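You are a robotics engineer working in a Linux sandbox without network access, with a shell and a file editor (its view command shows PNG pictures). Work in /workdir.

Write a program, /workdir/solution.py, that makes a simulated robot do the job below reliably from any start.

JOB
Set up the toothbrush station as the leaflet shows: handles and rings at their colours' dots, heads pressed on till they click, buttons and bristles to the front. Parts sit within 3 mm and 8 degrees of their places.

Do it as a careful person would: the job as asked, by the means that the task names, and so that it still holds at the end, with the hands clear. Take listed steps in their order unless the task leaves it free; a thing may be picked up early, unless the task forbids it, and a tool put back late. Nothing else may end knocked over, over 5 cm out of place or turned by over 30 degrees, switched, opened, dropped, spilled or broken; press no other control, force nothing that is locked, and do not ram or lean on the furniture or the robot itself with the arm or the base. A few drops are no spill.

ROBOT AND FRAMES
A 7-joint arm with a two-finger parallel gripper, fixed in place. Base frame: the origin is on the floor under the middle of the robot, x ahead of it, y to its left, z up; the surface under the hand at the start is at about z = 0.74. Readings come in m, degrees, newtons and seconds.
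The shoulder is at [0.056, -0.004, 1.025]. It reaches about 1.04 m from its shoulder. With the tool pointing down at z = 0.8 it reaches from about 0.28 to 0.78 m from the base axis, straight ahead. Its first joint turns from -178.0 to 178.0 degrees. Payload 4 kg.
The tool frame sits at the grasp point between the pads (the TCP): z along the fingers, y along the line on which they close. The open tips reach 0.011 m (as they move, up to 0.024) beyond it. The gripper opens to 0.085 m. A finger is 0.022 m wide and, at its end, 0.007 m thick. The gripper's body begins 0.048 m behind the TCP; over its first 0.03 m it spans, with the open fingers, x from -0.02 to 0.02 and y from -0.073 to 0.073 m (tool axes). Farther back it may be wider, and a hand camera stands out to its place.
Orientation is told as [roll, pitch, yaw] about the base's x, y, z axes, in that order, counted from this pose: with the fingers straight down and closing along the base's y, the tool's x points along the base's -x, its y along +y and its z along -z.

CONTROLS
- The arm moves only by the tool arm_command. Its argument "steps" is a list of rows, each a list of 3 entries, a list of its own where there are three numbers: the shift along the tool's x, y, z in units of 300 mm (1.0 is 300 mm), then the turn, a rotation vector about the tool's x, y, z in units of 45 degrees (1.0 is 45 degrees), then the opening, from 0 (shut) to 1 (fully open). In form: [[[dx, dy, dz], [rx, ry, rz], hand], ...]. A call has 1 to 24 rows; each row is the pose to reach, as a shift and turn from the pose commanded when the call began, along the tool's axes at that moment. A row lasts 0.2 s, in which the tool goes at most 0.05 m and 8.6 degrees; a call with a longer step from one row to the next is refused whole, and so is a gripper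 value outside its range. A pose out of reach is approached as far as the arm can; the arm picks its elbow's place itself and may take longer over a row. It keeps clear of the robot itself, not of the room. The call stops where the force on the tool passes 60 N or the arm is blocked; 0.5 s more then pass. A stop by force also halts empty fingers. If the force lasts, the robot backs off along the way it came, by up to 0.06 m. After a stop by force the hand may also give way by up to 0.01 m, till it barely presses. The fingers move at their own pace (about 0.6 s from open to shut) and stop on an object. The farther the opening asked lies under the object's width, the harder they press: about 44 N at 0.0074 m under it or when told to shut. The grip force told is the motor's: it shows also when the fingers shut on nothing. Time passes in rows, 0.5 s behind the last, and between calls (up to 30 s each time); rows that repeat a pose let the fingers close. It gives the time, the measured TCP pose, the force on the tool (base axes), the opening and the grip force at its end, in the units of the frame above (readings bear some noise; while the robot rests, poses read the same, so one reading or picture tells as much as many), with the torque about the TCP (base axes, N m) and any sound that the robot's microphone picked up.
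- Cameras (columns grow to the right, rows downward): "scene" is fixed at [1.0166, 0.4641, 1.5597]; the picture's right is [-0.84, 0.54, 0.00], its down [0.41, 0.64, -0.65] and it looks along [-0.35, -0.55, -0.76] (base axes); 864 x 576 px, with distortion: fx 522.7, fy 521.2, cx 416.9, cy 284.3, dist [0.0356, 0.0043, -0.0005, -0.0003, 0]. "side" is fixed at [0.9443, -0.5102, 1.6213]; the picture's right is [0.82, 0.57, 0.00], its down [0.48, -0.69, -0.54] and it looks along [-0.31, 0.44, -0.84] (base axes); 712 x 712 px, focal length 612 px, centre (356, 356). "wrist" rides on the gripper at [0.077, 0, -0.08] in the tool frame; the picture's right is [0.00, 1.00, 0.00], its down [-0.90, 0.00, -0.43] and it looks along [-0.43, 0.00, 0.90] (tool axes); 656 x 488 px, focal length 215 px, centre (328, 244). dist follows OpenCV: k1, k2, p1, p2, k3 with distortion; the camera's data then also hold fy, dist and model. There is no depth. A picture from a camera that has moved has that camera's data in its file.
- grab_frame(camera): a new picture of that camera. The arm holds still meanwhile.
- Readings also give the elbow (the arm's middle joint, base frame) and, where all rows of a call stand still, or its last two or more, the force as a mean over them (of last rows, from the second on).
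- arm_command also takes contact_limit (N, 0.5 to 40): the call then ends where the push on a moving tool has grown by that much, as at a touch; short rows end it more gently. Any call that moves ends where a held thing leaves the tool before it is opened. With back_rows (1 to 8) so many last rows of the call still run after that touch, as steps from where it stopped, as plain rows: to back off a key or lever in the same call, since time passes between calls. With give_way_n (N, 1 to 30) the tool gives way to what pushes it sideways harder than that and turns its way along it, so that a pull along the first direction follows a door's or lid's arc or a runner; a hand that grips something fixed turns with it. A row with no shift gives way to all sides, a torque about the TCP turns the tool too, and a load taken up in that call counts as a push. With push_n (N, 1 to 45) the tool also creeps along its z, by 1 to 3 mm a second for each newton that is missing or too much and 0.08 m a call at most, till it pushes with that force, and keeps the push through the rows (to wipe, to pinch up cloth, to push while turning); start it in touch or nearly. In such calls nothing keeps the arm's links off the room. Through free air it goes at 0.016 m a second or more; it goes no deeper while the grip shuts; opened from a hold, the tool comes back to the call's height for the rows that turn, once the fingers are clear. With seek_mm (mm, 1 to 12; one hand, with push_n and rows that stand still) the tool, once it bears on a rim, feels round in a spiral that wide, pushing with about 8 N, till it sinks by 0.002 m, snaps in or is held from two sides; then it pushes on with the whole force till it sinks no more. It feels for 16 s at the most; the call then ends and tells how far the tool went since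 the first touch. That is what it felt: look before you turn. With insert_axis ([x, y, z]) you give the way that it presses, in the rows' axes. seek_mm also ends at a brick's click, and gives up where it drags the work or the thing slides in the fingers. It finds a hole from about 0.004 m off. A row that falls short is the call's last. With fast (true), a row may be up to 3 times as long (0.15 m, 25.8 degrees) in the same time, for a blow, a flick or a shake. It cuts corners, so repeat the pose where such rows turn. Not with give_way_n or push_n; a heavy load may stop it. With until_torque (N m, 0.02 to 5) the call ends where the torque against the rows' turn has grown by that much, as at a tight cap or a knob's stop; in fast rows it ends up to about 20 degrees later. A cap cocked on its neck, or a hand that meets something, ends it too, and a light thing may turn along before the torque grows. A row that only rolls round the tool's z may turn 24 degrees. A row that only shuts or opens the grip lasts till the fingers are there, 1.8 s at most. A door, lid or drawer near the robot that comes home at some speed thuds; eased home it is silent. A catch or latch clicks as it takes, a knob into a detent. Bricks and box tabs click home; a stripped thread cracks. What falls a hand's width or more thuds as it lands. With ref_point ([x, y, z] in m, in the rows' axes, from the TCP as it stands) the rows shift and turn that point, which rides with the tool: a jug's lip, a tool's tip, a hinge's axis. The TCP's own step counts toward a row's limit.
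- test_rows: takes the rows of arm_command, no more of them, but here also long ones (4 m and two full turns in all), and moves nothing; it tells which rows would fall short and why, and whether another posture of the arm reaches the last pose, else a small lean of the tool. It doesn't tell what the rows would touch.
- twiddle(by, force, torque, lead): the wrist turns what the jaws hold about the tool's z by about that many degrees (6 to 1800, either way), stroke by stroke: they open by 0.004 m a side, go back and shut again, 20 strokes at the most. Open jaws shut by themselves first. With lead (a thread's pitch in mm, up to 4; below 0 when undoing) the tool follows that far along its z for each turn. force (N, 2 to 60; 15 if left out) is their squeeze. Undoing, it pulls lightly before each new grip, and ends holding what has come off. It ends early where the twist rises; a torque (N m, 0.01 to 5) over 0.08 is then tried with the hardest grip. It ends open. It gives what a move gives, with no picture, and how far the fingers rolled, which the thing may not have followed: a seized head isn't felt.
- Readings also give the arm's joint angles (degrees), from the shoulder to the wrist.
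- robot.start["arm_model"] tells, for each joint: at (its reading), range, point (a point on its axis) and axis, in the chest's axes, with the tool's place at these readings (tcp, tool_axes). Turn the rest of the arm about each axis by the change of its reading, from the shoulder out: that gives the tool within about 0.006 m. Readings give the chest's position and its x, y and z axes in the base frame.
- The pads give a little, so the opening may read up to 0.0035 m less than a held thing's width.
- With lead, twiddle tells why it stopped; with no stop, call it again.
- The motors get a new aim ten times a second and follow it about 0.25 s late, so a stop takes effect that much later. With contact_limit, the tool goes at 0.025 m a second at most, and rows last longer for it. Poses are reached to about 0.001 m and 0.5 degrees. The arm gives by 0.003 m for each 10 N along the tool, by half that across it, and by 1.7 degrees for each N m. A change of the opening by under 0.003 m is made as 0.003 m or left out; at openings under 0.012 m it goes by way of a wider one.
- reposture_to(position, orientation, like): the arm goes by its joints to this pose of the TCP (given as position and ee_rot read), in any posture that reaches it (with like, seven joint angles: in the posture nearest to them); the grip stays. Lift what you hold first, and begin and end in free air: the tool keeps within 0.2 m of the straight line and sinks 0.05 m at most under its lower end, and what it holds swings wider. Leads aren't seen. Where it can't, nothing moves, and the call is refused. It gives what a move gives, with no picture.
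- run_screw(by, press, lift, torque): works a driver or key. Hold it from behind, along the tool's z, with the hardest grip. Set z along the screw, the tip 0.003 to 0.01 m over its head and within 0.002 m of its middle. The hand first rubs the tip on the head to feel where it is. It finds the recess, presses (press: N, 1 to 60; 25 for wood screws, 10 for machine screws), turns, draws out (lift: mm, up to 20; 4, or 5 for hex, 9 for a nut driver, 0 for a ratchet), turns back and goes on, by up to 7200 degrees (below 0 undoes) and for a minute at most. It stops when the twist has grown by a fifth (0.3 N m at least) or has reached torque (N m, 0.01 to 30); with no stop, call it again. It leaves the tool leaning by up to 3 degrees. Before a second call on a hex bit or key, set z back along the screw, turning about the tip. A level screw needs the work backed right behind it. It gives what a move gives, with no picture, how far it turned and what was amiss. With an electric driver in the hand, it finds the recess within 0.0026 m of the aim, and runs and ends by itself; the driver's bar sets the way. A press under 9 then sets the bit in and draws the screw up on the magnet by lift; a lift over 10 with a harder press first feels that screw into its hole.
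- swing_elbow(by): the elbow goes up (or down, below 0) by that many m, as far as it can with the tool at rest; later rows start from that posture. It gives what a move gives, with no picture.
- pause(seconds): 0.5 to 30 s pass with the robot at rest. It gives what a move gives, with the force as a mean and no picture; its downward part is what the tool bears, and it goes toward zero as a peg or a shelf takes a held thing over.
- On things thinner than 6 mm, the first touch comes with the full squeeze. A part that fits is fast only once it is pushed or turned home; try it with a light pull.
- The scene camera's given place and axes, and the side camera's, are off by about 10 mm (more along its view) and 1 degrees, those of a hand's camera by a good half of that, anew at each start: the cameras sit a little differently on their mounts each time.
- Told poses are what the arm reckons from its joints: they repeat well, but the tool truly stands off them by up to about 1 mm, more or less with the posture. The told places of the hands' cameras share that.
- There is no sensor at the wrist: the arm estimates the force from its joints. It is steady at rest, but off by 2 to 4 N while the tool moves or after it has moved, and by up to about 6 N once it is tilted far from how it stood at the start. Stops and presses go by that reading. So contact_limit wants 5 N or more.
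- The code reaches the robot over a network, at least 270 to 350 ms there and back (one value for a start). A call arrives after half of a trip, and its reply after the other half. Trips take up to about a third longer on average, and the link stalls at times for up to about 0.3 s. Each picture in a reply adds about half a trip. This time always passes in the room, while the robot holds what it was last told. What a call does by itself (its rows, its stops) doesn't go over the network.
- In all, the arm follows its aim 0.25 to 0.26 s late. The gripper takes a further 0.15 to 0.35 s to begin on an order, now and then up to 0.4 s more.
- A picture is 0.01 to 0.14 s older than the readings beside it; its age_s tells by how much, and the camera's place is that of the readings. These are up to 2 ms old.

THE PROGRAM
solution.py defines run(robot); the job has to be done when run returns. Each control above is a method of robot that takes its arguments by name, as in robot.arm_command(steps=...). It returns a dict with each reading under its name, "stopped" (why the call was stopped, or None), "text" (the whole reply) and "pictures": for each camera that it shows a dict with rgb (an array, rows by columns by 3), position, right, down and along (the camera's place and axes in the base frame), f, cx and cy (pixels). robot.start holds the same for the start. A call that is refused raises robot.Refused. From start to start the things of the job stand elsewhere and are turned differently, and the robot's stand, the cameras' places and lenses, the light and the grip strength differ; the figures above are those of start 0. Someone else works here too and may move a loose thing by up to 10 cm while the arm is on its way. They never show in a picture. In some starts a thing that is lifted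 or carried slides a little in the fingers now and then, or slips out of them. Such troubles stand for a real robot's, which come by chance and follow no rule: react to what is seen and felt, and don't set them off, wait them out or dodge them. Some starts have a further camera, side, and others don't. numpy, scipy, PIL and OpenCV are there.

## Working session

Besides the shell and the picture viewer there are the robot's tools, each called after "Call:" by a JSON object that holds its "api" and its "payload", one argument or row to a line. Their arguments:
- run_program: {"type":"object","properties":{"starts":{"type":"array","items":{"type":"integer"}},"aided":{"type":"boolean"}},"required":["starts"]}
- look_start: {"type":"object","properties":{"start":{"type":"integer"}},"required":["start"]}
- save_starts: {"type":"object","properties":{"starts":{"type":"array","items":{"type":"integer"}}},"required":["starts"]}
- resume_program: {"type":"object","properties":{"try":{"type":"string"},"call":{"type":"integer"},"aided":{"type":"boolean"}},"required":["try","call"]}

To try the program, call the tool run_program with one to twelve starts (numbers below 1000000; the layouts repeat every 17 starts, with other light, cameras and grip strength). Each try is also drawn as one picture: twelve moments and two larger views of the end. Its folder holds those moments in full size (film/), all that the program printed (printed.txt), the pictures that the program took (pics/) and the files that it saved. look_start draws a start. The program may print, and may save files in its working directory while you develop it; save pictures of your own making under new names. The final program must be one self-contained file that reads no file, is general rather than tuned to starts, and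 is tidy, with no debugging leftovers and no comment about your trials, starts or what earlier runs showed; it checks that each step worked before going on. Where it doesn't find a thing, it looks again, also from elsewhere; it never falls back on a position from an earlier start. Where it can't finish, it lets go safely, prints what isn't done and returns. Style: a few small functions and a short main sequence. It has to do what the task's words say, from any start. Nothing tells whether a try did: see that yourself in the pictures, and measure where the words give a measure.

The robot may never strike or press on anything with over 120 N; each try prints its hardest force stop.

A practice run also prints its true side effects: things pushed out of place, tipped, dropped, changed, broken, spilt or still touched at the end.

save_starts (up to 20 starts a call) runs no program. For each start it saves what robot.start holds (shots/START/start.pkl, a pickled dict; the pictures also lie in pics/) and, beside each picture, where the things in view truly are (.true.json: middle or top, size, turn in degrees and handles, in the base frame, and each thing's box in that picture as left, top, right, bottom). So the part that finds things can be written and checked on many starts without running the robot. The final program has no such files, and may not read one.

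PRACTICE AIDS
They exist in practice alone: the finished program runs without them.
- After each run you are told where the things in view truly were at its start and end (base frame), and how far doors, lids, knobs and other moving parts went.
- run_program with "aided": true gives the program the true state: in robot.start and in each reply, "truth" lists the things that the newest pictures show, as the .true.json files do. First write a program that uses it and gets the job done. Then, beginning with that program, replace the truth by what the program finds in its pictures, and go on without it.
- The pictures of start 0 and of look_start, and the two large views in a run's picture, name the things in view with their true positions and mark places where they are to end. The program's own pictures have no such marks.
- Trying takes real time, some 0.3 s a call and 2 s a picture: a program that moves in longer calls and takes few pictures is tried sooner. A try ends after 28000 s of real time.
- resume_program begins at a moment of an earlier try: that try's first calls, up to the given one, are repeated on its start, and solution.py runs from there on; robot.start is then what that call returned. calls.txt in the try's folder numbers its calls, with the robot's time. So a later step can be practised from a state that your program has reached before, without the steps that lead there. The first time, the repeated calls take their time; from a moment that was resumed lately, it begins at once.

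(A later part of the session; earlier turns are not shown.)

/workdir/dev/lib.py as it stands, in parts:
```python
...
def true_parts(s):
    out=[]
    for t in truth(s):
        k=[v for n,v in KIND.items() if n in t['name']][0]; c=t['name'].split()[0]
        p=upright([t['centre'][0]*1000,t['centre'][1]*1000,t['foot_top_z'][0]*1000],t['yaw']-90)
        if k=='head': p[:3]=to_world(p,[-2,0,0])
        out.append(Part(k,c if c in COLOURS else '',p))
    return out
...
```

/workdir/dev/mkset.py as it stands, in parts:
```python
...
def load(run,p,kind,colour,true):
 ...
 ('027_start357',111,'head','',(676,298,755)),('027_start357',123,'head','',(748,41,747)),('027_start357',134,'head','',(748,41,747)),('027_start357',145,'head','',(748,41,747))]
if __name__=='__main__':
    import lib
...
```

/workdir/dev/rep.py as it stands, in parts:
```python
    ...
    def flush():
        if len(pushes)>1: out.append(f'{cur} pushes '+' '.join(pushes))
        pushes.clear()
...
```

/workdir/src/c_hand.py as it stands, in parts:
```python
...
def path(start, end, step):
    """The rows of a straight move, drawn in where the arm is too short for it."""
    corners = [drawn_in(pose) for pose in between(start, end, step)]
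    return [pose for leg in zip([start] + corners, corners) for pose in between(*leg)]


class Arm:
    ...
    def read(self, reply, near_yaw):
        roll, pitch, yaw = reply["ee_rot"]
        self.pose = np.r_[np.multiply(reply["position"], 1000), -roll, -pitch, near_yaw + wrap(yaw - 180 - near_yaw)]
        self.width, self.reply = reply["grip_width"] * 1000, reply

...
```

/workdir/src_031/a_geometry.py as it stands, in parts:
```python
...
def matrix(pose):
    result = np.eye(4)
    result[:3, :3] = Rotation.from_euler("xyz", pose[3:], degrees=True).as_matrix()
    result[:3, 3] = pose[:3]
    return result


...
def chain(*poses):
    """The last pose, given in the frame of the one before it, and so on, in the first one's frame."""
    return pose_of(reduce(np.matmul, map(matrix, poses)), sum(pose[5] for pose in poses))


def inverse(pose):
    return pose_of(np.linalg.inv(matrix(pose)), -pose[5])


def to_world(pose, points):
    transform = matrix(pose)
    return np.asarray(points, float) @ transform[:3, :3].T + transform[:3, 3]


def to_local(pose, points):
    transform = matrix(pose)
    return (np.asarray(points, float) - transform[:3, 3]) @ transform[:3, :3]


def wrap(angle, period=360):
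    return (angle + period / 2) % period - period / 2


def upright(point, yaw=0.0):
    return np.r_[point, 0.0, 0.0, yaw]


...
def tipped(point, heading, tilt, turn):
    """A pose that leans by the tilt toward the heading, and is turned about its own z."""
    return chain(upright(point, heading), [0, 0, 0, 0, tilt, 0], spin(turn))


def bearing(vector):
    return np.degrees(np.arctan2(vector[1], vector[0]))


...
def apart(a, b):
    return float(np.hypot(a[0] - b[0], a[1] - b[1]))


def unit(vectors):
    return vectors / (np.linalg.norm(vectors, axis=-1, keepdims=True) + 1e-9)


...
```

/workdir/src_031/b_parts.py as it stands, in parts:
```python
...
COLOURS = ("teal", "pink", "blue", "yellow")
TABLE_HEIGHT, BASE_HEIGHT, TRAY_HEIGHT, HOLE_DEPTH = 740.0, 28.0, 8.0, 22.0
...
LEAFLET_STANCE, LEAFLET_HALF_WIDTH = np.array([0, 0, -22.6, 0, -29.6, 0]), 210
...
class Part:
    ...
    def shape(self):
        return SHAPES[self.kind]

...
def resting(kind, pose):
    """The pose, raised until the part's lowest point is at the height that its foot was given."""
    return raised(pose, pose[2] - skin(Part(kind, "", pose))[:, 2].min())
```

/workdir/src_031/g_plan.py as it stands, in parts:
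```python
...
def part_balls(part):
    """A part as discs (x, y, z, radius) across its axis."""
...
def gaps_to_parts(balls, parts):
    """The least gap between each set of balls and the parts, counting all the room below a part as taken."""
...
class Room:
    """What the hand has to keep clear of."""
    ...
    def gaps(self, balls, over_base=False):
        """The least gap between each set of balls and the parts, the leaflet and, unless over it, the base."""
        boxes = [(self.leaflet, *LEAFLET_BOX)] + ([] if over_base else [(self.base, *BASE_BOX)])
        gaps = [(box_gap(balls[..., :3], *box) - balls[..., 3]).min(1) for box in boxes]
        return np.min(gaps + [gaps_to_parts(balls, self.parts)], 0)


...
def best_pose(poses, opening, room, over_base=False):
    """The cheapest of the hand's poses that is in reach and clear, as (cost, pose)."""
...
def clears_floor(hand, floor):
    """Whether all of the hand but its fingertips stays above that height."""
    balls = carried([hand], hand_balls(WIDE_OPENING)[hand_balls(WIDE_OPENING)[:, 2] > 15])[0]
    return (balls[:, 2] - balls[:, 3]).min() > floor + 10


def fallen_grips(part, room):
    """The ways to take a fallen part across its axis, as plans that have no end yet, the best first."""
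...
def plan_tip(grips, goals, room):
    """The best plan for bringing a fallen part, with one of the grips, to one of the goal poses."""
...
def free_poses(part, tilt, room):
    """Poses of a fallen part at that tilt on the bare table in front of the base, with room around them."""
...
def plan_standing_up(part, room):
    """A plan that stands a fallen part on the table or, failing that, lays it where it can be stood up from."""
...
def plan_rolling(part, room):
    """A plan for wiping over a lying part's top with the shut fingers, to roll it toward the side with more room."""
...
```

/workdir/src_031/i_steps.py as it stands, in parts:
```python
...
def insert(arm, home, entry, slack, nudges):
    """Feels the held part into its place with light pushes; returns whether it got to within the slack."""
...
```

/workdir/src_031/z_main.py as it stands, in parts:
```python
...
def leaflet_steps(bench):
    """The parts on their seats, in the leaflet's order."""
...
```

```bash
cd /workdir/dev && cat > t_505.py <<'EOF'
from lib import *
import time
def note(*a): pass
base=np.array([468.3,-370.3,767.9,0,0,-44.8]); leaf=np.array([391.8,-300.3,745.3,0,-29.6,-44.7])
class B: pass
b=B(); b.base=base; b.colours=['teal','pink','blue','yellow']
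steps=leaflet_steps(b); room=Room(base,leaf,steps[:-1])
part=Part('tube','',np.array([546.6,-434.8,756.8,117.5,77.6,111.1]))
print('axis',matrix(part.pose)[:3,2], 'turn',Rotation.from_matrix(matrix(part.pose)[:3,:3]).as_euler("ZYZ", degrees=True))
t=time.time(); grips=fallen_grips(part,room)
for g in grips[:12]: print(round(g.cost,1),None if g.take is None else g.take.round(),g.play,round(g.width,1))
print(len(grips),time.time()-t)
plans=[(plan_tip(grips,[pose],room),pose) for pose in free_poses(part,89,room)]
print(len(plans),sum(p.part is not None for p,_ in plans),time.time()-t)
for p,pose in sorted(plans,key=lambda e:e[0].cost):
    if p.part is None: break
    f=replace(part,pose=pose); goals=free_poses(f,0,room); g2=fallen_grips(f,room); s=plan_tip(g2,goals,room)
    print(round(p.cost,1),to_local(base,f.middle).round(),round(wrap(bearing(matrix(pose)[:3,2])-base[5])),len(goals),round(g2[0].cost,1) if g2 else None,round(s.cost,1))
EOF
python3 t_505.py
```

```text
axis [ 0.9898902  -0.10141958 -0.09915374] turn [-5.8498494  95.69044113 11.03542222]
0.8 [ 588. -439.  768.    0.    0.   -6.] 13.0 29.0
1.1 [ 587. -439.  769.    0.  -10.   -6.] 13.0 29.0
2.8 [ 588. -439.  768.    0.    0.   -6.] 7 29.0
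3.1 [ 587. -439.  769.    0.  -10.   -6.] 7 29.0
3.4 [ 574. -438.  769.    0.    0.   -6.] 13.0 27.7
4.6 [ 587. -439.  773.    0.  -10.   -6.] 7 29.0
4.9 [ 588. -439.  772.    0.    0.   -6.] 7 29.0
5.1 [ 574. -438.  769.    0.    0.   -6.] 7 27.7
7.0 [ 574. -438.  773.    0.    0.   -6.] 7 27.7
inf None 13.0 29.0
inf None 7 29.0
inf None 7 29.0
132 0.22391605377197266
24 11 0.7285556793212891
1.5 [155. -70. -14.] -60 108 0.7 inf
1.6 [155.  -0. -14.] 60 108 0.8 inf
1.7 [155.  -0. -14.] -60 108 0.8 inf
1.8 [155.  70. -14.] 60 108 1.2 inf
1.9 [155. -70. -14.] 60 108 0.8 inf
2.0 [155.  70. -14.] -60 108 1.0 inf
2.4 [155.  70. -14.] 80 108 1.2 inf
2.5 [155. -70. -14.] -80 108 1.4 inf
2.6 [155.  -0. -14.] 80 108 1.5 inf
2.8 [155.  -0. -14.] -80 108 2.0 inf
2.9 [155. -70. -14.] 80 108 2.1 inf
```

```bash
cd /workdir/dev && cat >> t_505.py <<'EOF'
print('----')
for p,pose in [e for e in sorted(plans,key=lambda e:e[0].cost)][6:11:2]:
    f=replace(part,pose=pose); goals=free_poses(f,0,room); g2=fallen_grips(f,room)
    print('laid',to_local(base,f.middle).round(),round(wrap(bearing(matrix(pose)[:3,2])-base[5])))
    for g in g2:
        if g.take is None or g.play!=13: continue
        puts=[chain(goal,inverse(f.pose),g.take) for goal in goals]
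        ok=[q for q in puts if abs(q[4])<78 and abs(q[3])<5]
        ok2=[q for q in ok if clears_floor(q,TABLE_HEIGHT)]
        print('  ',round(g.cost,1),g.take.round(),'put',puts[0].round(),len(ok),len(ok2),best_pose(ok2,60,room)[0])
EOF
python3 t_505.py | sed -n '/----/,$p'
```

```text
----
laid [155.  70. -14.] 80
   1.2 [ 608. -444.  771.    0.  -20.   35.] put [ 548. -450.  780.  180.  -71. -225.] 0 0 inf
   1.3 [ 604. -446.  771.    0.  -30.   35.] put [ 548. -450.  775.  180.  -61. -225.] 0 0 inf
   1.6 [ 609. -443.  770.    0.  -10.   35.] put [ 549. -450.  781.  180.  -81. -225.] 0 0 inf
   1.6 [ 608. -444.  771.    0.   20. -145.] put [ 548. -450.  780.  180.   71. -405.] 0 0 inf
   1.7 [ 601. -449.  770.    0.  -40.   35.] put [ 549. -450.  771.  180.  -51. -225.] 0 0 inf
   1.7 [ 604. -446.  771.    0.   30. -145.] put [ 548. -450.  775.  180.   61. -405.] 0 0 inf
   1.9 [ 609. -443.  770.    0.   10. -145.] put [ 549. -450.  781. -180.   81. -405.] 0 0 inf
   2.1 [ 601. -449.  770.    0.   40. -145.] put [ 549. -450.  771. -180.   51. -405.] 0 0 inf
   2.1 [ 596. -452.  771.    0.  -20.   35.] put [ 548. -450.  766.  180.  -71. -225.] 0 0 inf
   2.2 [ 598. -451.  769.    0.  -50.   35.] put [ 550. -451.  768.  180.  -41. -225.] 0 0 inf
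   2.4 [ 593. -454.  771.    0.  -30.   35.] put [ 548. -450.  761.  180.  -61. -225.] 0 0 inf
   2.5 [ 598. -451.  770.    0.  -10.   35.] put [ 549. -450.  767.  180.  -81. -225.] 0 0 inf
   2.5 [ 596. -452.  771.    0.   20. -145.] put [ 548. -450.  766. -180.   71. -405.] 0 0 inf
   2.7 [ 593. -454.  771.    0.   30. -145.] put [ 548. -450.  761.  180.   61. -405.] 0 0 inf
   2.7 [ 589. -457.  770.    0.  -40.   35.] put [ 549. -450.  757.  180.  -51. -225.] 0 0 inf
   2.8 [ 598. -451.  770.    0.   10. -145.] put [ 549. -450.  767. -180.   81. -405.] 0 0 inf
   2.9 [ 598. -450.  769.    0.    0.   35.] put [ 550. -451.  768.    0.  -89.  -45.] 0 0 inf
   3.0 [ 589. -457.  770.    0.   40. -145.] put [ 549. -450.  757. -180.   51. -405.] 0 0 inf
   3.2 [ 586. -459.  769.    0.  -50.   35.] put [ 550. -451.  754.  180.  -41. -225.] 0 0 inf
   3.3 [ 598. -450.  769.    0.    0. -145.] put [ 550. -451.  768.   -0.   89. -225.] 0 0 inf
   3.4 [ 595. -453.  766.    0.  -60.   35.] put [ 551. -453.  764.  180.  -31. -225.] 0 0 inf
   5.6 [ 584. -461.  766.    0.  -60.   35.] put [ 551. -453.  750.  180.  -31. -225.] 0 0 inf
laid [155.  -0. -14.] 80
   1.5 [ 558. -494.  771.    0.  -20.   35.] put [ 548. -450.  780.  180.  -71. -225.] 0 0 inf
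   1.6 [ 555. -496.  771.    0.  -30.   35.] put [ 548. -450.  775.  180.  -61. -225.] 0 0 inf
   1.7 [ 560. -493.  770.    0.  -10.   35.] put [ 549. -450.  781.  180.  -81. -225.] 0 0 inf
   1.8 [ 552. -498.  770.    0.  -40.   35.] put [ 549. -450.  771.  180.  -51. -225.] 0 0 inf
   1.8 [ 558. -494.  771.    0.   20. -145.] put [ 548. -450.  780. -180.   71. -405.] 0 0 inf
   1.8 [ 555. -496.  771.    0.   30. -145.] put [ 548. -450.  775.  180.   61. -405.] 0 0 inf
   1.9 [ 560. -493.  770.    0.   10. -145.] put [ 549. -450.  781. -180.   81. -405.] 0 0 inf
   2.0 [ 560. -492.  769.    0.    0.   35.] put [ 550. -451.  782.   -0.  -89.  -45.] 0 0 inf
   2.0 [ 552. -498.  770.    0.   40. -145.] put [ 549. -450.  771. -180.   51. -405.] 0 0 inf
   2.2 [ 549. -500.  769.    0.  -50.   35.] put [ 550. -451.  768.  180.  -41. -225.] 0 0 inf
   2.2 [ 560. -492.  769.    0.    0. -145.] put [ 550. -451.  782.    0.   89. -225.] 0 0 inf
   2.5 [ 547. -502.  771.    0.  -20.   35.] put [ 548. -450.  766. -180.  -71. -225.] 0 0 inf
   2.6 [ 543. -504.  771.    0.  -30.   35.] put [ 548. -450.  761. -180.  -61. -225.] 0 0 inf
   2.7 [ 548. -501.  770.    0.  -10.   35.] put [ 549. -450.  767. -180.  -81. -225.] 0 0 inf
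   2.8 [ 547. -502.  771.    0.   20. -145.] put [ 548. -450.  766.  180.   71. -405.] 0 0 inf
   2.8 [ 543. -504.  771.    0.   30. -145.] put [ 548. -450.  761.  180.   61. -405.] 0 0 inf
   2.9 [ 540. -506.  770.    0.  -40.   35.] put [ 549. -450.  757.  180.  -51. -225.] 0 0 inf
   2.9 [ 548. -501.  770.    0.   10. -145.] put [ 549. -450.  767.  180.   81. -405.] 0 0 inf
   2.9 [ 549. -500.  769.    0.    0.   35.] put [ 550. -451.  768.    0.  -89.  -45.] 0 0 inf
   3.1 [ 540. -506.  770.    0.   40. -145.] put [ 549. -450.  757. -180.   51. -405.] 0 0 inf
   3.1 [ 549. -500.  769.    0.    0. -145.] put [ 550. -451.  768.   -0.   89. -225.] 0 0 inf
   3.3 [ 537. -509.  769.    0.  -50.   35.] put [ 550. -451.  754.  180.  -41. -225.] 0 0 inf
laid [155. -70. -14.] 80
   2.1 [ 510. -542.  770.    0.  -10.   35.] put [ 549. -450.  781. -180.  -81. -225.] 0 0 inf
   2.2 [ 509. -543.  771.    0.  -20.   35.] put [ 548. -450.  780.  180.  -71. -225.] 0 0 inf
   2.2 [ 510. -542.  770.    0.   10. -145.] put [ 549. -450.  781. -180.   81. -405.] 0 0 inf
   2.3 [ 509. -543.  771.    0.   20. -145.] put [ 548. -450.  780. -180.   71. -405.] 0 0 inf
   3.1 [ 499. -550.  770.    0.  -10.   35.] put [ 549. -450.  767.  180.  -81. -225.] 0 0 inf
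   3.2 [ 499. -550.  770.    0.   10. -145.] put [ 549. -450.  767.  180.   81. -405.] 0 0 inf
```

```bash
cd /workdir/dev && cat > mklay.py <<'EOF'
from lib import *
import re
L={}
for f in sorted(glob.glob('/workdir/runs/*/log.txt')):
    s=int(f.split('start')[-1].split('/')[0])%17
    for l in open(f):
        if re.search(r' base \[',l):
            a=[np.array(x.split(),float) for x in re.findall(r'\[([-0-9. ]+)\]',l)]
            if len(a)==3 and float(l.split()[-1])>.8: L[s]=(a[0],a[2])
            elif s not in L or L[s][1] is None: L[s]=(a[0],None)
out={}
for s in range(17):
    base,leaf=L[s]
    if leaf is None: leaf=chain(base,upright([-105,0,0]),LEAFLET_STANCE)
    P=true_parts(s); H=sorted([p for p in P if p.kind=='head'],key=lambda p:to_local(base,p.pose[:3])[1])
    d=(H[1].pose-H[0].pose); d[3:]=0
    if len(H)==2: P+=[Part('head','',H[1].pose+d*k) for k in (1,2)]
    out[s]=(base,leaf,[(p.kind,p.colour,p.pose) for p in P]); print(s,base.round(),to_local(base,leaf[:3]).round(),len(P),len(H))
pickle.dump(out,open('layouts.pkl','wb'))
EOF
python3 mklay.py
cat > t_cover.py <<'EOF'
from lib import *
import time
def note(*a): pass
exec(os.environ.get('PATCH',''))
LAY=pickle.load(open('/workdir/dev/layouts.pkl','rb')); ORDER=['cup','handle','ring','head','timer','tube']
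class B: pass
def case(seed,kind):
    rng=np.random.default_rng(seed); s=seed%17; base,leaf,P=LAY[s]; P=[Part(*p) for p in P]
    b=B(); b.base=base; b.colours=list(COLOURS); steps=leaflet_steps(b)
    i=rng.choice([k for k,t in enumerate(steps) if t.kind==kind]); placed=steps[:i]
    for t in steps[:i+1]:
        me=min((p for p in P if p.name==t.name),key=lambda p:apart(p.pose,t.pose)); P.remove(me)
    for _ in range(200):
        far=max(rng.uniform(-150,280),0); way=unit((steps[i].pose-me.pose)[:2])
        mid=me.pose[:2]+way*min(far,apart(steps[i].pose,me.pose))+rng.normal(0,12+me.shape.height/4,2)
        pose=tipped([0,0,0],rng.uniform(0,360),{'tube':95,'head':93}.get(kind,89),rng.choice([0,180]) if kind=='tube' else rng.uniform(0,360))
        loc=to_local(base,np.r_[mid,0])
        pose[:3]=np.r_[mid,747.9 if abs(loc[1])>135 and -50<loc[0]<150 else 740]-to_world(pose,[0,0,me.shape.height/2])*[1,1,0]
        f=replace(me,pose=resting(kind,pose))
        if Room(base,leaf,P+placed).gaps(part_balls(f)[None])[0]>0: return s,base,leaf,f,P,placed
    return case(seed+17000,kind)
if __name__=='__main__':
  for kind in sys.argv[1].split(','):
    res=Counter(); t=time.time(); bad=[]
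    for seed in range(int(sys.argv[2])):
        s,base,leaf,f,P,placed=case(seed,kind)
        def ok(P): return plan_standing_up(f,Room(base,leaf,P+placed)).part is not None
        near=sorted([p for p in P if p.kind!=kind or kind in('timer','tube')],key=lambda p:gaps_to_parts(part_balls(f)[None],[p])[0])
        if ok(P): r='direct'
        elif len(near)<len(P) and ok(near): r='group'
        elif near and ok(near[1:]): r='clear1'
        elif len(near)>1 and ok(near[2:]): r='clear2'
        elif len(near)>2 and ok([]): r='clearall'
        else:
            r='roll' if plan_rolling(f,Room(base,leaf,placed)).part is not None else 'none'
            g=fallen_grips(f,Room(base,leaf,placed))
            bad.append(f'{seed}:L{s} {r} {to_local(base,f.middle)[:2].round()} h{round(wrap(bearing(matrix(f.pose)[:3,2])-base[5]))} grip {g[0].cost if g else None:.1f}')
        res[r]+=1
    print(kind,dict(res),round(time.time()-t),'s'); [print('    ',x) for x in bad]; sys.stdout.flush()
EOF
(OMP_NUM_THREADS=1 timeout 560 python3 t_cover.py tube,timer,ring 34 > /tmp/c1.txt 2>&1 &) ; OMP_NUM_THREADS=1 timeout 560 python3 t_cover.py head,handle,cup 34; cat /tmp/c1.txt
```

```text
0 [594. -30. 768.   0.   0.   0.] [-99.  -0. -23.] 18 2
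1 [543. -30. 767.   0.   0.   0.] [-105.   -0.  -23.] 18 2
2 [593. -30. 768.   0.   0.   0.] [-105.   -0.  -23.] 18 2
3 [593.  19. 769.   0.   0.   0.] [-105.   -0.  -23.] 18 2
4 [543.  70. 768.   0.   0.   0.] [-105.    0.  -23.] 18 2
5 [543. -80. 768.   0.   0.   0.] [-108.    4.  -23.] 18 2
6 [592. -80. 766.   0.   0.  -0.] [-105.   -0.  -23.] 18 2
7 [594. -30. 768.   0.   0.  -0.] [-107.  -32.  -23.] 18 2
8 [593. -30. 768.   0.   0.   0.] [-109.  -27.  -23.] 18 2
9 [543. 120. 767.   0.   0.   0.] [-100.  -24.  -23.] 18 2
10 [593. -29. 767.   0.   0.   0.] [-114.   23.  -23.] 18 2
11 [543. -79. 767.   0.   0.   0.] [ -66. -130.  -23.] 18 2
12 [ 468. -370.  768.    0.    0.  -45.] [-104.   -4.  -23.] 18 2
13 [543. -80. 768.   0.   0.   0.] [-104.    9.  -23.] 18 2
14 [593.  20. 767.   0.   0.   0.] [-106.    4.  -23.] 18 2
15 [593. -80. 768.   0.   0.  -0.] [-98.  -1. -23.] 18 2
16 [593.  20. 768.   0.   0.   0.] [-98.  -1. -23.] 18 2
head {'direct': 27, 'clear1': 2, 'group': 3, 'none': 1, 'clear2': 1} 245 s
     26:L9 none [ 68. 428.] h-67 grip inf
handle {'direct': 34} 89 s
tube {'direct': 34} 76 s
timer {'direct': 33, 'clear1': 1} 192 s
ring {'none': 4, 'direct': 24, 'clear1': 5, 'group': 1} 28 s
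     0:L0 none [128. 331.] h-67 grip inf
     13:L13 none [ 37. 132.] h28 grip inf
     15:L15 none [ 10. 127.] h-154 grip inf
     26:L9 none [114. 342.] h-67 grip inf
```

```bash
cd /workdir && python3 - <<'EOF'
import re,glob,numpy as np,collections
sh=collections.defaultdict(list); push=[]; press=[]; first=collections.Counter(); 
for f in sorted(glob.glob('runs/0[123]*/log.txt')):
    if int(f[5:8])<12: continue
    cur=None; last=None; n=0
    for l in open(f):
        m=re.match(r'c(\d+) p(\d+) +(\w+) ?(.*)',l)
        if not m: continue
        c,p,k,r=m.groups(); arr=[np.array(a.split(),float) for a in re.findall(r'\[([-0-9. ]+)\]',r)]
        if k=='plan': cur=re.match(r'[a-z ]+',r).group(0).split()[-1] if 'inf' not in r else None; n=0; put=arr[1] if len(arr)>1 else None
        if k=='held':
            s=float(r.split(']')[2].split()[0]); sh[cur].append(s); n+=1; first[cur,n]+=1
            if s<0.52: print(f[5:18],c,p,cur,s,arr[0],arr[1])
        if k=='push': last=arr[0][2]
        if k=='press': press.append((int(r.split()[0]),last,arr[0][2]-put[2],'snap' in r))
for k,v in sh.items(): print(k,len(v),np.percentile(v,[0,1,5,25,50]).round(2))
print(sorted(first.items(),key=str))
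P=np.array(press,float)
for F in (20,27,34,40):
    for ok in (1,0):
        q=P[(P[:,0]==F)&(P[:,3]==ok)]
        if len(q): print(F,ok,len(q),'push end',np.percentile(q[:,1],[0,5,50,95,100]).round(1),'press end',np.percentile(q[:,2],[0,5,50,95,100]).round(1))
EOF
```

```text
Traceback (most recent call last):
  File "<stdin>", line 10, in <module>
AttributeError: 'NoneType' object has no attribute 'group'
```

```bash
cd /workdir && cat > dev/stats.py <<'EOF'
import re,glob,numpy as np,collections,sys
sh=collections.defaultdict(list); push=[]; press=[]; first=collections.Counter(); 
for f in sorted(glob.glob('runs/0*/log.txt')):
    if int(f[5:8])<int(sys.argv[1]): continue
    cur=None; last=None; n=0
    for l in open(f):
        m=re.match(r'c(\d+) p(\d+) +(\w+) ?(.*)',l)
        if not m: continue
        c,p,k,r=m.groups(); arr=[np.array(a.split(),float) for a in re.findall(r'\[([-0-9. ]+)\]',r)]
        if k=='plan' and len(arr)>1: cur=re.match(r'[a-z ]+',r).group(0).split()[-1]; n=0; put=arr[1]
        if k=='held':
            s=float(r.split(']')[2].split()[0]); sh[cur].append(s); n+=1; first[cur,n]+=1
            if s<0.52: print(f[5:18],c,p,cur,s,arr[0],arr[1])
        if k=='push': last=arr[0][2]
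        if k=='press': press.append((int(r.split()[0]),last,arr[0][2]-put[2],'snap' in r))
for k,v in sh.items(): print(k,len(v),np.percentile(v,[0,1,5,25,50]).round(2))
print(sorted(first.items(),key=str))
P=np.array(press,float)
for F in (20,27,34,40):
    for ok in (1,0):
        q=P[(P[:,0]==F)&(P[:,3]==ok)]
        if len(q): print(F,ok,len(q),'push end',np.percentile(q[:,1],[0,5,50,95,100]).round(1),'press end',np.percentile(q[:,2],[0,5,50,95,100]).round(1))
EOF
python3 dev/stats.py 12
```

```text
Traceback (most recent call last):
  File "/workdir/dev/stats.py", line 10, in <module>
    if k=='plan' and len(arr)>1: cur=re.match(r'[a-z ]+',r).group(0).split()[-1]; n=0; put=arr[1]
                                     ^^^^^^^^^^^^^^^^^^^^^^^^^^^^
AttributeError: 'NoneType' object has no attribute 'group'
```

```bash
cd /workdir && sed -i "s/cur=re.match(r'\[a-z \]+',r).group(0).split()\[-1\]/cur=re.search(r'cup|handle|ring|head|timer|tube|\$',r).group(0)/" dev/stats.py && python3 dev/stats.py 12
```

```text
034_start500/ 742 181 head 0.42 [-4.1 -2.3  0.9] [-1.7  2.5  0. ]
034_start504/ 616 120 head 0.5 [-0.7  0.5  0.1] [-0.4  0.2  0. ]
cup 224 [0.58 0.75 0.78 0.85 0.88]
handle 208 [0.59 0.66 0.78 0.84 0.88]
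ring 182 [0.6  0.65 0.67 0.72 0.75]
head 177 [0.42 0.52 0.63 0.7  0.74]
timer 42 [0.75 0.75 0.79 0.83 0.86]
tube 49 [0.59 0.64 0.73 0.84 0.86]
[(('cup', 1), 224), (('handle', 1), 205), (('handle', 2), 3), (('head', 1), 175), (('head', 2), 2), (('ring', 1), 181), (('ring', 2), 1), (('timer', 1), 42), (('tube', 1), 41), (('tube', 2), 7), (('tube', 3), 1)]
20 1 172 push end [ 2.2  2.8  3.4  9.2 11.1] press end [-16.2 -13.1  -0.5   0.4   0.8]
20 0 2 push end [-2.8 -2.8 -2.4 -2.1 -2.1] press end [-3.3 -3.2 -2.2 -1.3 -1.2]
27 0 2 push end [-2.8 -2.8 -2.4 -2.1 -2.1] press end [-33.7 -32.1 -17.7  -3.3  -1.7]
34 0 2 push end [-2.8 -2.8 -2.4 -2.1 -2.1] press end [-49.2 -48.4 -41.2 -34.1 -33.3]
40 0 2 push end [-2.8 -2.8 -2.4 -2.1 -2.1] press end [-48.2 -48.2 -47.9 -47.7 -47.7]
```

```bash
cd /workdir && grep -l "press 40" runs/*/log.txt; f=$(grep -l "press 40" runs/*/log.txt | grep -v 034_start500 | tail -1); grep -B14 -A6 "press 40" $f | cut -c1-170; python3 - <<'EOF'
import re,glob,numpy as np
for f in sorted(glob.glob('/workdir/runs/0*/log.txt')):
    if int(f[14:17])<12: continue
    L=open(f).read().splitlines()
    for i,l in enumerate(L):
        arr=[np.array(a.split(),float) for a in re.findall(r'\[([-0-9. ]+)\]',l)]
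        if ' plan ' in l and len(arr)>1: put=arr[1]
        if ' held ' in l: held=l
        if ' press ' in l and 'snap' in l and arr[0][2]-put[2]<-3: print(f[14:27],round(arr[0][2]-put[2],1),'put',put[4],'|',L[i-1].split(')')[1][:40],'|',held.split('held')[1][:50])
EOF
```

```text
runs/015_start7/log.txt
runs/034_start500/log.txt
c236 p41 plan blue ring 0.04 [708.4 150.3 773.0 0.0 0.0 10.1] [593.9 -2.3 910.4 0.0 0.0 0.1]
c239 p42 take blue ring [0.6 0.2 0.0 0.0 0.0 0.0] 0.85
c249 p42   gripped 19.70 32.00 [0.3 0.4 -0.7 -0.4 0.2 -0.1]
c252 p42     HEARD thud
c252 p42     DROP at [613.9 27.3 997.0] thud
c254 p42 TROUBLE blue ring the fingers are empty
c257 p42 plan head 0.38 [628.6 153.9 820.0 0.0 0.0 -4.2] [594.1 -114.3 965.5 0.0 0.0 0.1]
c260 p43 take head [0.6 0.3 0.0 0.0 0.0 2.0] 0.82
c266 p43   gripped 12.70 32.20 [-0.1 -0.1 0.5 0.2 -0.1 -0.3]
c273 p45   held [-1.4 1.1 -0.4] [0.8 0.3 0.0] 0.53 12.70 [-0.0 -0.0 -73.1 -0.2 0.1 360.3]
c275 p45   push (0, 0) [0.2 0.4 -2.1 -0.0 0.1 -0.2] [-1.7 0.6 1.7] False
c276 p45   press 20 [599.0 -115.6 964.3 -0.9 -1.3 -0.4] [-1.7 0.0 2.2] None
c277 p45   press 27 [602.2 -116.9 963.8 -1.5 -2.6 -0.4] [-2.8 1.4 2.4] None
c278 p45   press 34 [602.3 -116.6 932.2 -1.5 -2.5 -0.4] [-2.2 1.4 -1.2] None
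c279 p45   press 40 [603.7 -116.8 917.8 -1.3 -3.1 -0.3] [-3.8 1.6 20.6] None
c279 p45 TROUBLE head it does not click
c290 p45   push (0, 0) [-0.0 0.1 -2.7 -0.2 -0.0 0.2] [-1.3 1.7 0.3] False
c292 p45 plan head 0.37 [631.7 218.1 820.0 0.0 0.0 -3.7] [594.0 -58.3 965.5 0.0 0.0 0.1]
c295 p46 take head [0.5 0.4 0.0 0.0 0.0 2.9] 0.84
c303 p46   gripped 12.70 31.80 [0.1 0.2 0.0 0.1 -0.4 0.0]
c306 p46     HEARD thudTraceback (most recent call last):
  File "<stdin>", line 9, in <module>
IndexError: list index out of range
```

```bash
cd /workdir && python3 - <<'EOF'
import re,glob,numpy as np
for f in sorted(glob.glob('/workdir/runs/0*/log.txt')):
    if int(f[14:17])<12: continue
    L=open(f).read().splitlines()
    for i,l in enumerate(L):
        arr=[np.array(a.split(),float) for a in re.findall(r'\[([-0-9. ]+)\]',l)]
        if ' plan ' in l and len(arr)>1: put=arr[1]
        if ' held ' in l: held=l
        if ' press ' in l and 'snap' in l and arr and arr[0][2]-put[2]<-3: print(f[14:27],round(arr[0][2]-put[2],1),'put',put[4],'|',L[i-1].split(')')[1][:40],'|',held.split('held')[1][:50],'|',l.split('press')[1][:70])
EOF
```

```text
Traceback (most recent call last):
  File "<stdin>", line 9, in <module>
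IndexError: list index out of range
```

```bash
cd /workdir && python3 - <<'EOF'
import re,glob,numpy as np
for f in sorted(glob.glob('/workdir/runs/0*/log.txt')):
    if int(f[14:17])<12: continue
    L=open(f).read().splitlines()
    for i,l in enumerate(L):
        arr=[np.array(a.split(),float) for a in re.findall(r'\[([-0-9. ]+)\]',l)]
        if ' plan ' in l and len(arr)>1: put=arr[1]
        if ' held ' in l: held=l
        if ' push ' in l: push=l
        if ' press ' in l and 'snap' in l and arr and arr[0][2]-put[2]<-3: print(f[14:27],round(arr[0][2]-put[2],1),'put',put[4],'|',push.split(')')[1][:40],'|',held.split('held')[1][:50],'|',l.split('press')[1][:70])
EOF
```

```text
012_start16/l -13.6 put 0.0 |  [0.2 -0.7 3.5 0.1 0.0 0.0] [-0.1 -0.3 0 |  [-0.7 0.3 -1.3] [-0.1 -0.2 -0.0] 0.74 12.90 [-0.8 |  20 [598.4 -64.2 951.5 -0.0 -1.0 0.4] [0.2 0.5 15.8] snap
012_start16/l -13.1 put 0.0 |  [0.6 -0.4 3.3 0.2 0.2 -0.1] [0.1 -0.2 - |  [-0.2 -0.6 -1.4] [-0.4 -0.1 -0.0] 0.73 12.90 [-0. |  20 [598.3 -9.7 952.0 0.9 -1.0 -0.4] [0.4 -0.2 16.2] snap
012_start16/l -12.5 put 0.0 |  [0.5 0.2 4.1 -0.0 -0.4 -0.4] [-0.2 1.0  |  [-0.8 0.5 -0.9] [0.3 0.0 0.0] 0.71 12.90 [-0.0 -0 |  20 [595.9 47.9 952.6 0.1 -1.5 -0.8] [0.2 -0.6 18.3] snap
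012_start16/l -12.5 put -5.0 |  [-0.2 0.2 4.4 0.1 -0.2 -0.2] [-0.1 -0.4 |  [-0.0 -0.2 -0.2] [0.3 0.0 0.0] 0.68 12.90 [-5.8 - |  20 [596.5 106.4 953.5 -0.0 -6.3 0.0] [-0.7 -0.5 19.0] snap
013_start105/ -16.2 put 0.0 |  [0.3 0.2 2.2 0.2 -0.4 0.0] [0.2 2.3 11. |  [-0.0 -0.1 -1.7] [0.4 -0.6 -0.0] 0.70 12.70 [0.3  |  20 [596.2 -7.9 950.4 0.1 -0.4 -0.1] [0.3 0.5 24.4] snap
013_start109/ -13.2 put 0.0 |  [0.5 0.3 4.0 -0.2 -0.0 0.2] [-3.2 -0.6  |  [-0.5 0.7 -1.2] [0.7 -0.0 0.0] 0.79 13.00 [-0.3 0 |  20 [596.2 -115.7 952.9 -1.4 -0.9 0.0] [-1.0 -2.0 17.1] snap
013_start109/ -7.3 put 0.0 |  [-0.1 0.1 8.4 -0.1 0.3 -0.3] [-2.9 -0.4 |  [-0.9 -0.7 -1.4] [-0.1 -0.0 0.0] 0.75 13.00 [0.7  |  20 [596.3 -59.1 958.8 -0.0 -0.2 -0.3] [-3.1 -1.7 20.9] snap
013_start109/ -5.0 put 0.0 |  [0.3 0.4 11.1 -0.1 -0.2 0.4] [-2.5 -1.8 |  [-0.5 -0.6 -1.2] [-0.0 0.1 0.0] 0.82 13.00 [-0.1  |  20 [596.2 -2.7 961.1 0.1 -0.8 0.3] [-0.8 -1.7 19.2] snap
013_start109/ -12.5 put -5.0 |  [0.8 0.0 4.2 0.3 -0.1 0.2] [-1.6 -0.2 1 |  [-0.4 0.6 -0.6] [1.2 0.0 0.1] 0.79 13.00 [-5.2 0. |  20 [596.1 54.9 954.5 -1.2 -5.7 0.0] [-1.6 -0.3 19.1] snap
017_start9/lo -15.9 put 0.0 |  [0.4 -0.5 2.4 0.1 -0.2 0.1] [1.2 0.6 2. |  [-0.9 -0.3 -2.2] [-0.1 -0.5 -0.0] 0.72 12.90 [-0. |  20 [545.3 36.9 950.3 0.9 -0.0 0.4] [1.1 0.8 17.7] snap
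017_start9/lo -6.6 put -5.0 |  [0.3 0.3 8.0 0.0 0.1 -0.4] [1.6 1.0 0.3 |  [-0.9 -0.1 -2.2] [-0.4 -0.2 -0.0] 0.65 12.90 [-6. |  20 [546.6 147.2 960.5 0.7 -5.1 -0.1] [0.7 1.4 -0.4] snap
021_start216/ -11.9 put 0.0 |  [1.0 -0.5 3.4 0.2 -0.1 -0.2] [0.7 -0.5  |  [-0.3 0.0 -1.4] [-0.3 -0.5 -0.0] 0.79 12.90 [-0.2 |  20 [451.1 -392.8 954.3 0.4 -0.5 -44.8] [2.0 -0.2 19.2] snap
027_start313/ -4.1 put 0.0 |  [0.5 0.3 3.3 -0.2 0.2 0.0] [-0.8 0.1 1. |  [0.4 -0.5 -1.3] [-0.1 -0.5 -0.0] 0.77 12.90 [-1.2 |  20 [597.8 -113.6 962.2 -0.0 -0.8 0.1] [-0.8 -0.5 2.9] snap
027_start313/ -8.0 put 0.0 |  [0.3 -0.2 2.9 -0.0 0.1 0.1] [-0.3 1.2 1 |  [-0.5 6.3 -0.3] [5.1 -0.2 0.0] 0.71 12.90 [-0.3 0 |  20 [596.8 -57.1 958.3 -5.4 -0.7 0.3] [-1.0 0.6 1.8] snap
027_start313/ -12.7 put 0.0 |  [0.5 0.5 3.2 0.1 -0.2 -0.1] [0.8 0.6 2. |  [-0.7 2.0 -0.0] [1.8 -0.1 -0.0] 0.76 12.90 [0.5 0 |  20 [598.4 -0.6 953.6 -1.4 -1.0 0.3] [-1.0 0.5 20.6] snap
027_start313/ -5.3 put -5.0 |  [0.8 -0.0 3.1 -0.0 -0.0 -0.3] [1.2 0.9  |  [-0.3 0.9 -1.5] [0.1 -0.4 0.0] 0.77 12.90 [-5.9 0 |  20 [596.1 53.6 961.9 -0.3 -5.5 -0.4] [0.2 0.2 1.8] snap
027_start337/ -12.5 put 0.0 |  [0.7 -0.4 3.5 -0.1 0.1 0.0] [0.1 0.6 1. |  [-0.3 -0.1 -0.8] [-0.3 -0.3 -0.0] 0.54 12.80 [-0. |  20 [596.0 -64.4 952.8 0.3 -0.6 0.3] [-0.5 0.9 21.0] snap
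027_start337/ -13.3 put 0.0 |  [0.2 0.5 3.8 0.0 -0.3 -0.3] [0.0 -0.2 1 |  [-0.8 -0.9 -1.6] [-1.2 -0.1 0.0] 0.69 12.80 [1.6  |  20 [594.9 -7.2 952.0 1.3 -0.7 0.0] [0.8 1.0 19.0] snap
027_start337/ -11.4 put 0.0 |  [0.5 0.5 3.7 0.3 0.3 0.4] [-0.1 0.7 1.5 |  [0.5 0.6 -1.5] [0.1 -0.5 0.0] 0.71 12.80 [-0.6 0. |  20 [594.0 48.7 953.9 0.2 -0.3 0.5] [-0.2 -0.1 20.2] snap
027_start337/ -13.1 put -5.0 |  [0.5 0.1 3.9 0.2 -0.0 -0.2] [-0.5 -0.1  |  [-0.1 0.9 -0.9] [0.7 -0.1 0.1] 0.80 12.80 [-6.6 0 |  20 [594.6 105.7 953.0 -0.7 -6.1 0.0] [-0.6 -1.5 17.1] snap
027_start357/ -14.0 put 0.0 |  [0.5 -0.5 3.5 -0.2 -0.0 0.1] [-1.6 -0.7 |  [-1.4 0.5 -1.4] [0.1 0.5 -0.0] 0.73 12.80 [0.7 0. |  20 [596.6 -114.3 952.2 -0.3 -0.8 0.2] [0.7 -0.3 16.8] snap
027_start357/ -13.5 put 0.0 |  [0.7 0.4 3.6 -0.3 0.2 -0.1] [-0.6 -1.0  |  [-0.7 -0.5 -1.5] [-0.6 -0.2 -0.0] 0.83 12.80 [-0. |  20 [596.4 -58.6 952.7 0.5 -0.7 -0.1] [-1.1 0.6 15.1] snap
027_start357/ -14.2 put -5.0 |  [1.5 0.3 3.4 -0.2 0.2 0.1] [-0.2 -0.9 0 |  [-0.7 -0.6 -1.2] [-0.7 0.0 -0.1] 0.82 12.80 [-6.2 |  20 [597.3 -0.4 952.9 1.0 -5.9 0.4] [-1.2 0.6 15.9] snap
```

```bash
cd /workdir && cp -r src src_034 && python3 - <<'EOF'
import sys; sys.path.insert(0,'dev')
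from ed import sub
print(open('src/i_steps.py').read()[:900]); print(open('src/z_main.py').read())
EOF
sed -n 76,205p src/i_steps.py; sed -n 92,110p src/h_bench.py
```

```text
# ---------------------------------------------------------------- taking and seating a part

NUDGES = ((0, 0), (1.3, 0), (-1.3, 0), (0, 1.3), (0, -1.3), (2.8, 0), (-2.8, 0))


def above(hand, part, width):
    """The hand's pose, raised until the fingertips are well over the part's top."""
    return raised(hand, skin(part)[:, 2].max() + 25 - to_world(hand, [0, 0, tip_height(width)])[2])


def choose(bench, wanted, parts):
    """The plan for that one of the parts which is easiest to bring to the seat."""
    under = [part for part in bench.placed if apart(part.seat, wanted.seat) < 5]
    plans = [plan_grip(part, wanted.seat, bench.room(part, *under)) for part in parts]
    plan = min(plans, key=lambda plan: plan.cost, default=Plan())
    note("plan", wanted, plan.cost, plan.take, plan.put)
    if plan.part is None:
        raise Trouble("there is no room to grip it" if parts else "it i
# ---------------------------------------------------------------- the job

def leaflet_steps(bench):
    """The parts on their seats, in the leaflet's order."""
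    spots = [(kind, colour if kind in ("handle", "ring") else "", 0, y)
             for kind in ("cup", "handle", "ring", "head") for y, colour in zip(SLOTS, bench.colours)]
    spots += [(kind, "", x, y) for kind, (x, y, _) in FRONT_HOLES.items()]
    seats = [chain(bench.base, upright([x, y, SHAPES[kind].level - HOLE_DEPTH])) for kind, _, x, y in spots]
    return [Part(kind, colour, seat, seat) for (kind, colour, _, _), seat in zip(spots, seats)]


def carry_out(bench, steps):
    """Does the first of the steps. After a mishap, looks everything over, stands up what fell and starts anew."""
    for attempt in range(9):
        try:
            if attempt:
                free_hand(bench)
                bench.start_over()
                survey(bench, steps)
            fallen = [part for part in bench.loose if not part.stands]
            if not fallen:
                return install(bench, steps[0], wary=attempt == 0)
            rescue(bench, fallen[attempt % len(fallen)])
        except Trouble as trouble:
            print(f"Setback with the {steps[0]}: {trouble}.")
            note("TROUBLE", steps[0], trouble)
    raise Trouble(f"the {steps[0]} could not be put in place")


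def run(robot):
    bench, steps = Bench(robot), []
    try:
        locate_base(bench)
        steps = leaflet_steps(bench)
        survey(bench, steps)
        while steps:
            carry_out(bench, steps)
            steps.pop(0)
        print("The toothbrush station is set up.")
    except Trouble as trouble:
        print(f"Stopping, as {trouble}. Not in place: {', '.join(map(str, steps)) or 'all parts'}.")
    with suppress(Trouble):
        free_hand(bench)
        bench.arm.withdraw()

    yaw, period = chain(hand, held.pose)[5], held.shape.period
    return chain(upright(place[:3], yaw + (wrap(place[5] - yaw, period) if period else 0)), inverse(held.pose))


def aim_at_seat(bench, wanted, hand):
    """Looks at the held part and its seat; returns the hand's pose that brings the part home."""
    views = [bench.look(raised(hand, wanted.shape.entry + height)) for height in (60, 22)]
    held, share = fit_held(views, bench.held)
    note("  held", to_local(bench.held.pose, held.pose[:3]), held.pose[3:] - bench.held.pose[3:], share, bench.arm.width, bench.held.pose)
    if share > 0.5:
        bench.held = held
    return hand_pose_for(bench.held, seat_in_sight(bench, views, wanted), hand)


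def insert(arm, home, entry, slack, nudges):
    """Feels the held part into its place with light pushes; returns whether it got to within the slack."""
    for nudge in nudges:
        arm.align(shifted(home, *nudge, entry + 3))
        before = np.inf
        while arm.pose[2] < before - 0.5:
            before = arm.pose[2]
            arm.lower(home[2] - 3, 2.5)
            note("  push", nudge, arm.pose - home, arm.reply["force"], bool(arm.reply["stopped"]))
            if arm.pose[2] < home[2] + slack:
                return True
        arm.rise(home[2] + entry + 3, step=6)
    return False


def snap_on(arm):
    """Presses the held head down, harder each time, until it clicks."""
    for force in (20, 27, 34, 40):
        arm.lower(arm.pose[2] - 30, 1.3, force)
        note("  press", force, arm.pose, arm.reply["force"], arm.reply.get("heard"))
        if any(sound in str(arm.reply.get("heard")) for sound in ("snap", "click")):
            return
    raise Trouble("it does not click")


def put_part(bench, wanted, hand):
    arm, shape = bench.arm, wanted.shape
    for extra, nudges in ((0, NUDGES[:1]), (0, NUDGES), (1, NUDGES[:1]), (2, NUDGES)):
        home = aim_at_seat(bench, wanted, hand)
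        if insert(arm, home, shape.entry, shape.slack + extra, nudges):
            break
    else:
        raise Trouble("it does not go in")
    if wanted.kind == "head":
        snap_on(arm)
    arm.grip(shape.width + PUTTING_PLAY)
    bench.held = None
    arm.move(above(home, wanted, shape.width), step=12)


def inspect(bench, wanted):
    """The part as it stands at its seat, and whether it sits right. In doubt, looks from the side as well."""
    views, over = [bench.look()], bench.arm.pose
    for free in ((0, 1), (0, 1, 2)):
        part, share = fit_standing(views, wanted, free)
        shift = np.linalg.norm(part.pose[:3] - wanted.seat[:3])
        turn = abs(wrap(part.pose[5] - wanted.seat[5], wanted.shape.period or 360))
        note("  check", np.r_[(part.pose - wanted.seat)[:5], turn], share)
        if share > FAINTEST and shift < 2.8 and turn < (8 if wanted.kind == "head" else 5):
            return part, True
        if len(views) == 1:
            views += [bench.look(shifted(over, 0, y, 30)) for y in (-45, 45)]
    if share < FAINTEST:
        raise Trouble("it is not seen on its seat")
    return part, False


def install(bench, wanted, wary):
    """Brings a part to its seat, and sets it again if it does not sit right. One that is on the base goes first."""
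    parts = [part for part in bench.loose if part.name == wanted.name]
    parts = [part for part in parts if on_base(part.pose, bench.base)] or parts
    for _ in range(3):
        plan = choose(bench, wanted, parts)
        take_part(bench, plan, wary)
        put_part(bench, wanted, plan.put)
        part, right = inspect(bench, wanted)
        if right:
            bench.placed.append(part)
            return
        note("TROUBLE sits wrong")
        parts = [part]
        bench.loose.append(part)
    raise Trouble("it does not sit right")


# ---------------------------------------------------------------- after a mishap

def roll_out(bench, plan):
    """Rolls a lying part a little way under the fingertips."""
    arm = bench.arm
    arm.grip(SLIT)
    bench.travel(raised(plan.take, 15))
    arm.align(raised(plan.take, 6))
    arm.lower(plan.take[2] - 10, 1.5, 5)
    note("  touch", arm.pose - plan.take, arm.reply["force"], bool(arm.reply["stopped"]))
    arm.follow(between(arm.pose, arm.pose + plan.put - plan.take, 1.5), push_n=6)
    note("  rolled", arm.pose - plan.put, arm.reply["force"])
    arm.rise(arm.pose[2] + 20, step=6)


def stand_up(bench, plan):
    """Picks up a fallen part and sets it on the table in front of the base, upright if the arm can."""
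    arm, part = bench.arm, plan.part
    take_part(bench, plan, wary=False)
    bench.travel(raised(plan.put, 60))
    arm.move(raised(plan.put, 12), step=12)
    arm.lower(plan.put[2] - 8, 2.0, 5)
    note("  stood", arm.pose - plan.put, arm.reply["force"], arm.width)
    standing, bench.held = replace(part, pose=chain(arm.pose, bench.held.pose)), None
    arm.grip(WIDE_OPENING)
    arm.move(above(arm.pose, standing, WIDE_OPENING), step=12)
    bench.loose.append(standing)


def rescue(bench, part):
    """Does the next thing that helps a fallen part back on its foot."""
    for planner, action in ((plan_standing_up, stand_up), (plan_rolling, roll_out)):
        plan = planner(part, bench.room(part))
        note("RECOVER", action.__name__, part, part.middle, lean(part.pose), plan.cost, plan.take, plan.put, plan.play)
        if plan.part is not None:
            return action(bench, plan)
    raise Trouble(f"there is no room to pick up the fallen {part}")


def set_down(bench):
    """Puts the held part back where it was taken from or, failing that, on whatever is below it."""
    def missing():
        return wanted - Counter(part.name for part in bench.loose)

    wanted = Counter(part.name for part in steps)
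    bench.arm.grip(FULL_OPENING)
    for again in range(3):
        shift = next(bench.survey_shifts)
        views = [bench.look(survey_pose(bench, x + shift, y + shift)) for x, y in SURVEY_SPOTS]
        bench.loose = find_parts(views, bench.base, wanted)
        for kind, colour in missing().elements() if again else ():
            bench.loose += find_stray(views, bench.room(), kind, colour)
        note("survey", *[f"\n   {part} {part.pose.round(1)}" for part in bench.loose])
        if not missing():
            return
        note("TROUBLE missing", missing())
    if steps[0].name in missing() and bench.origin is not None:
        bench.loose.append(replace(steps[0]))  # it may have slipped home; the next look and grip will tell
```

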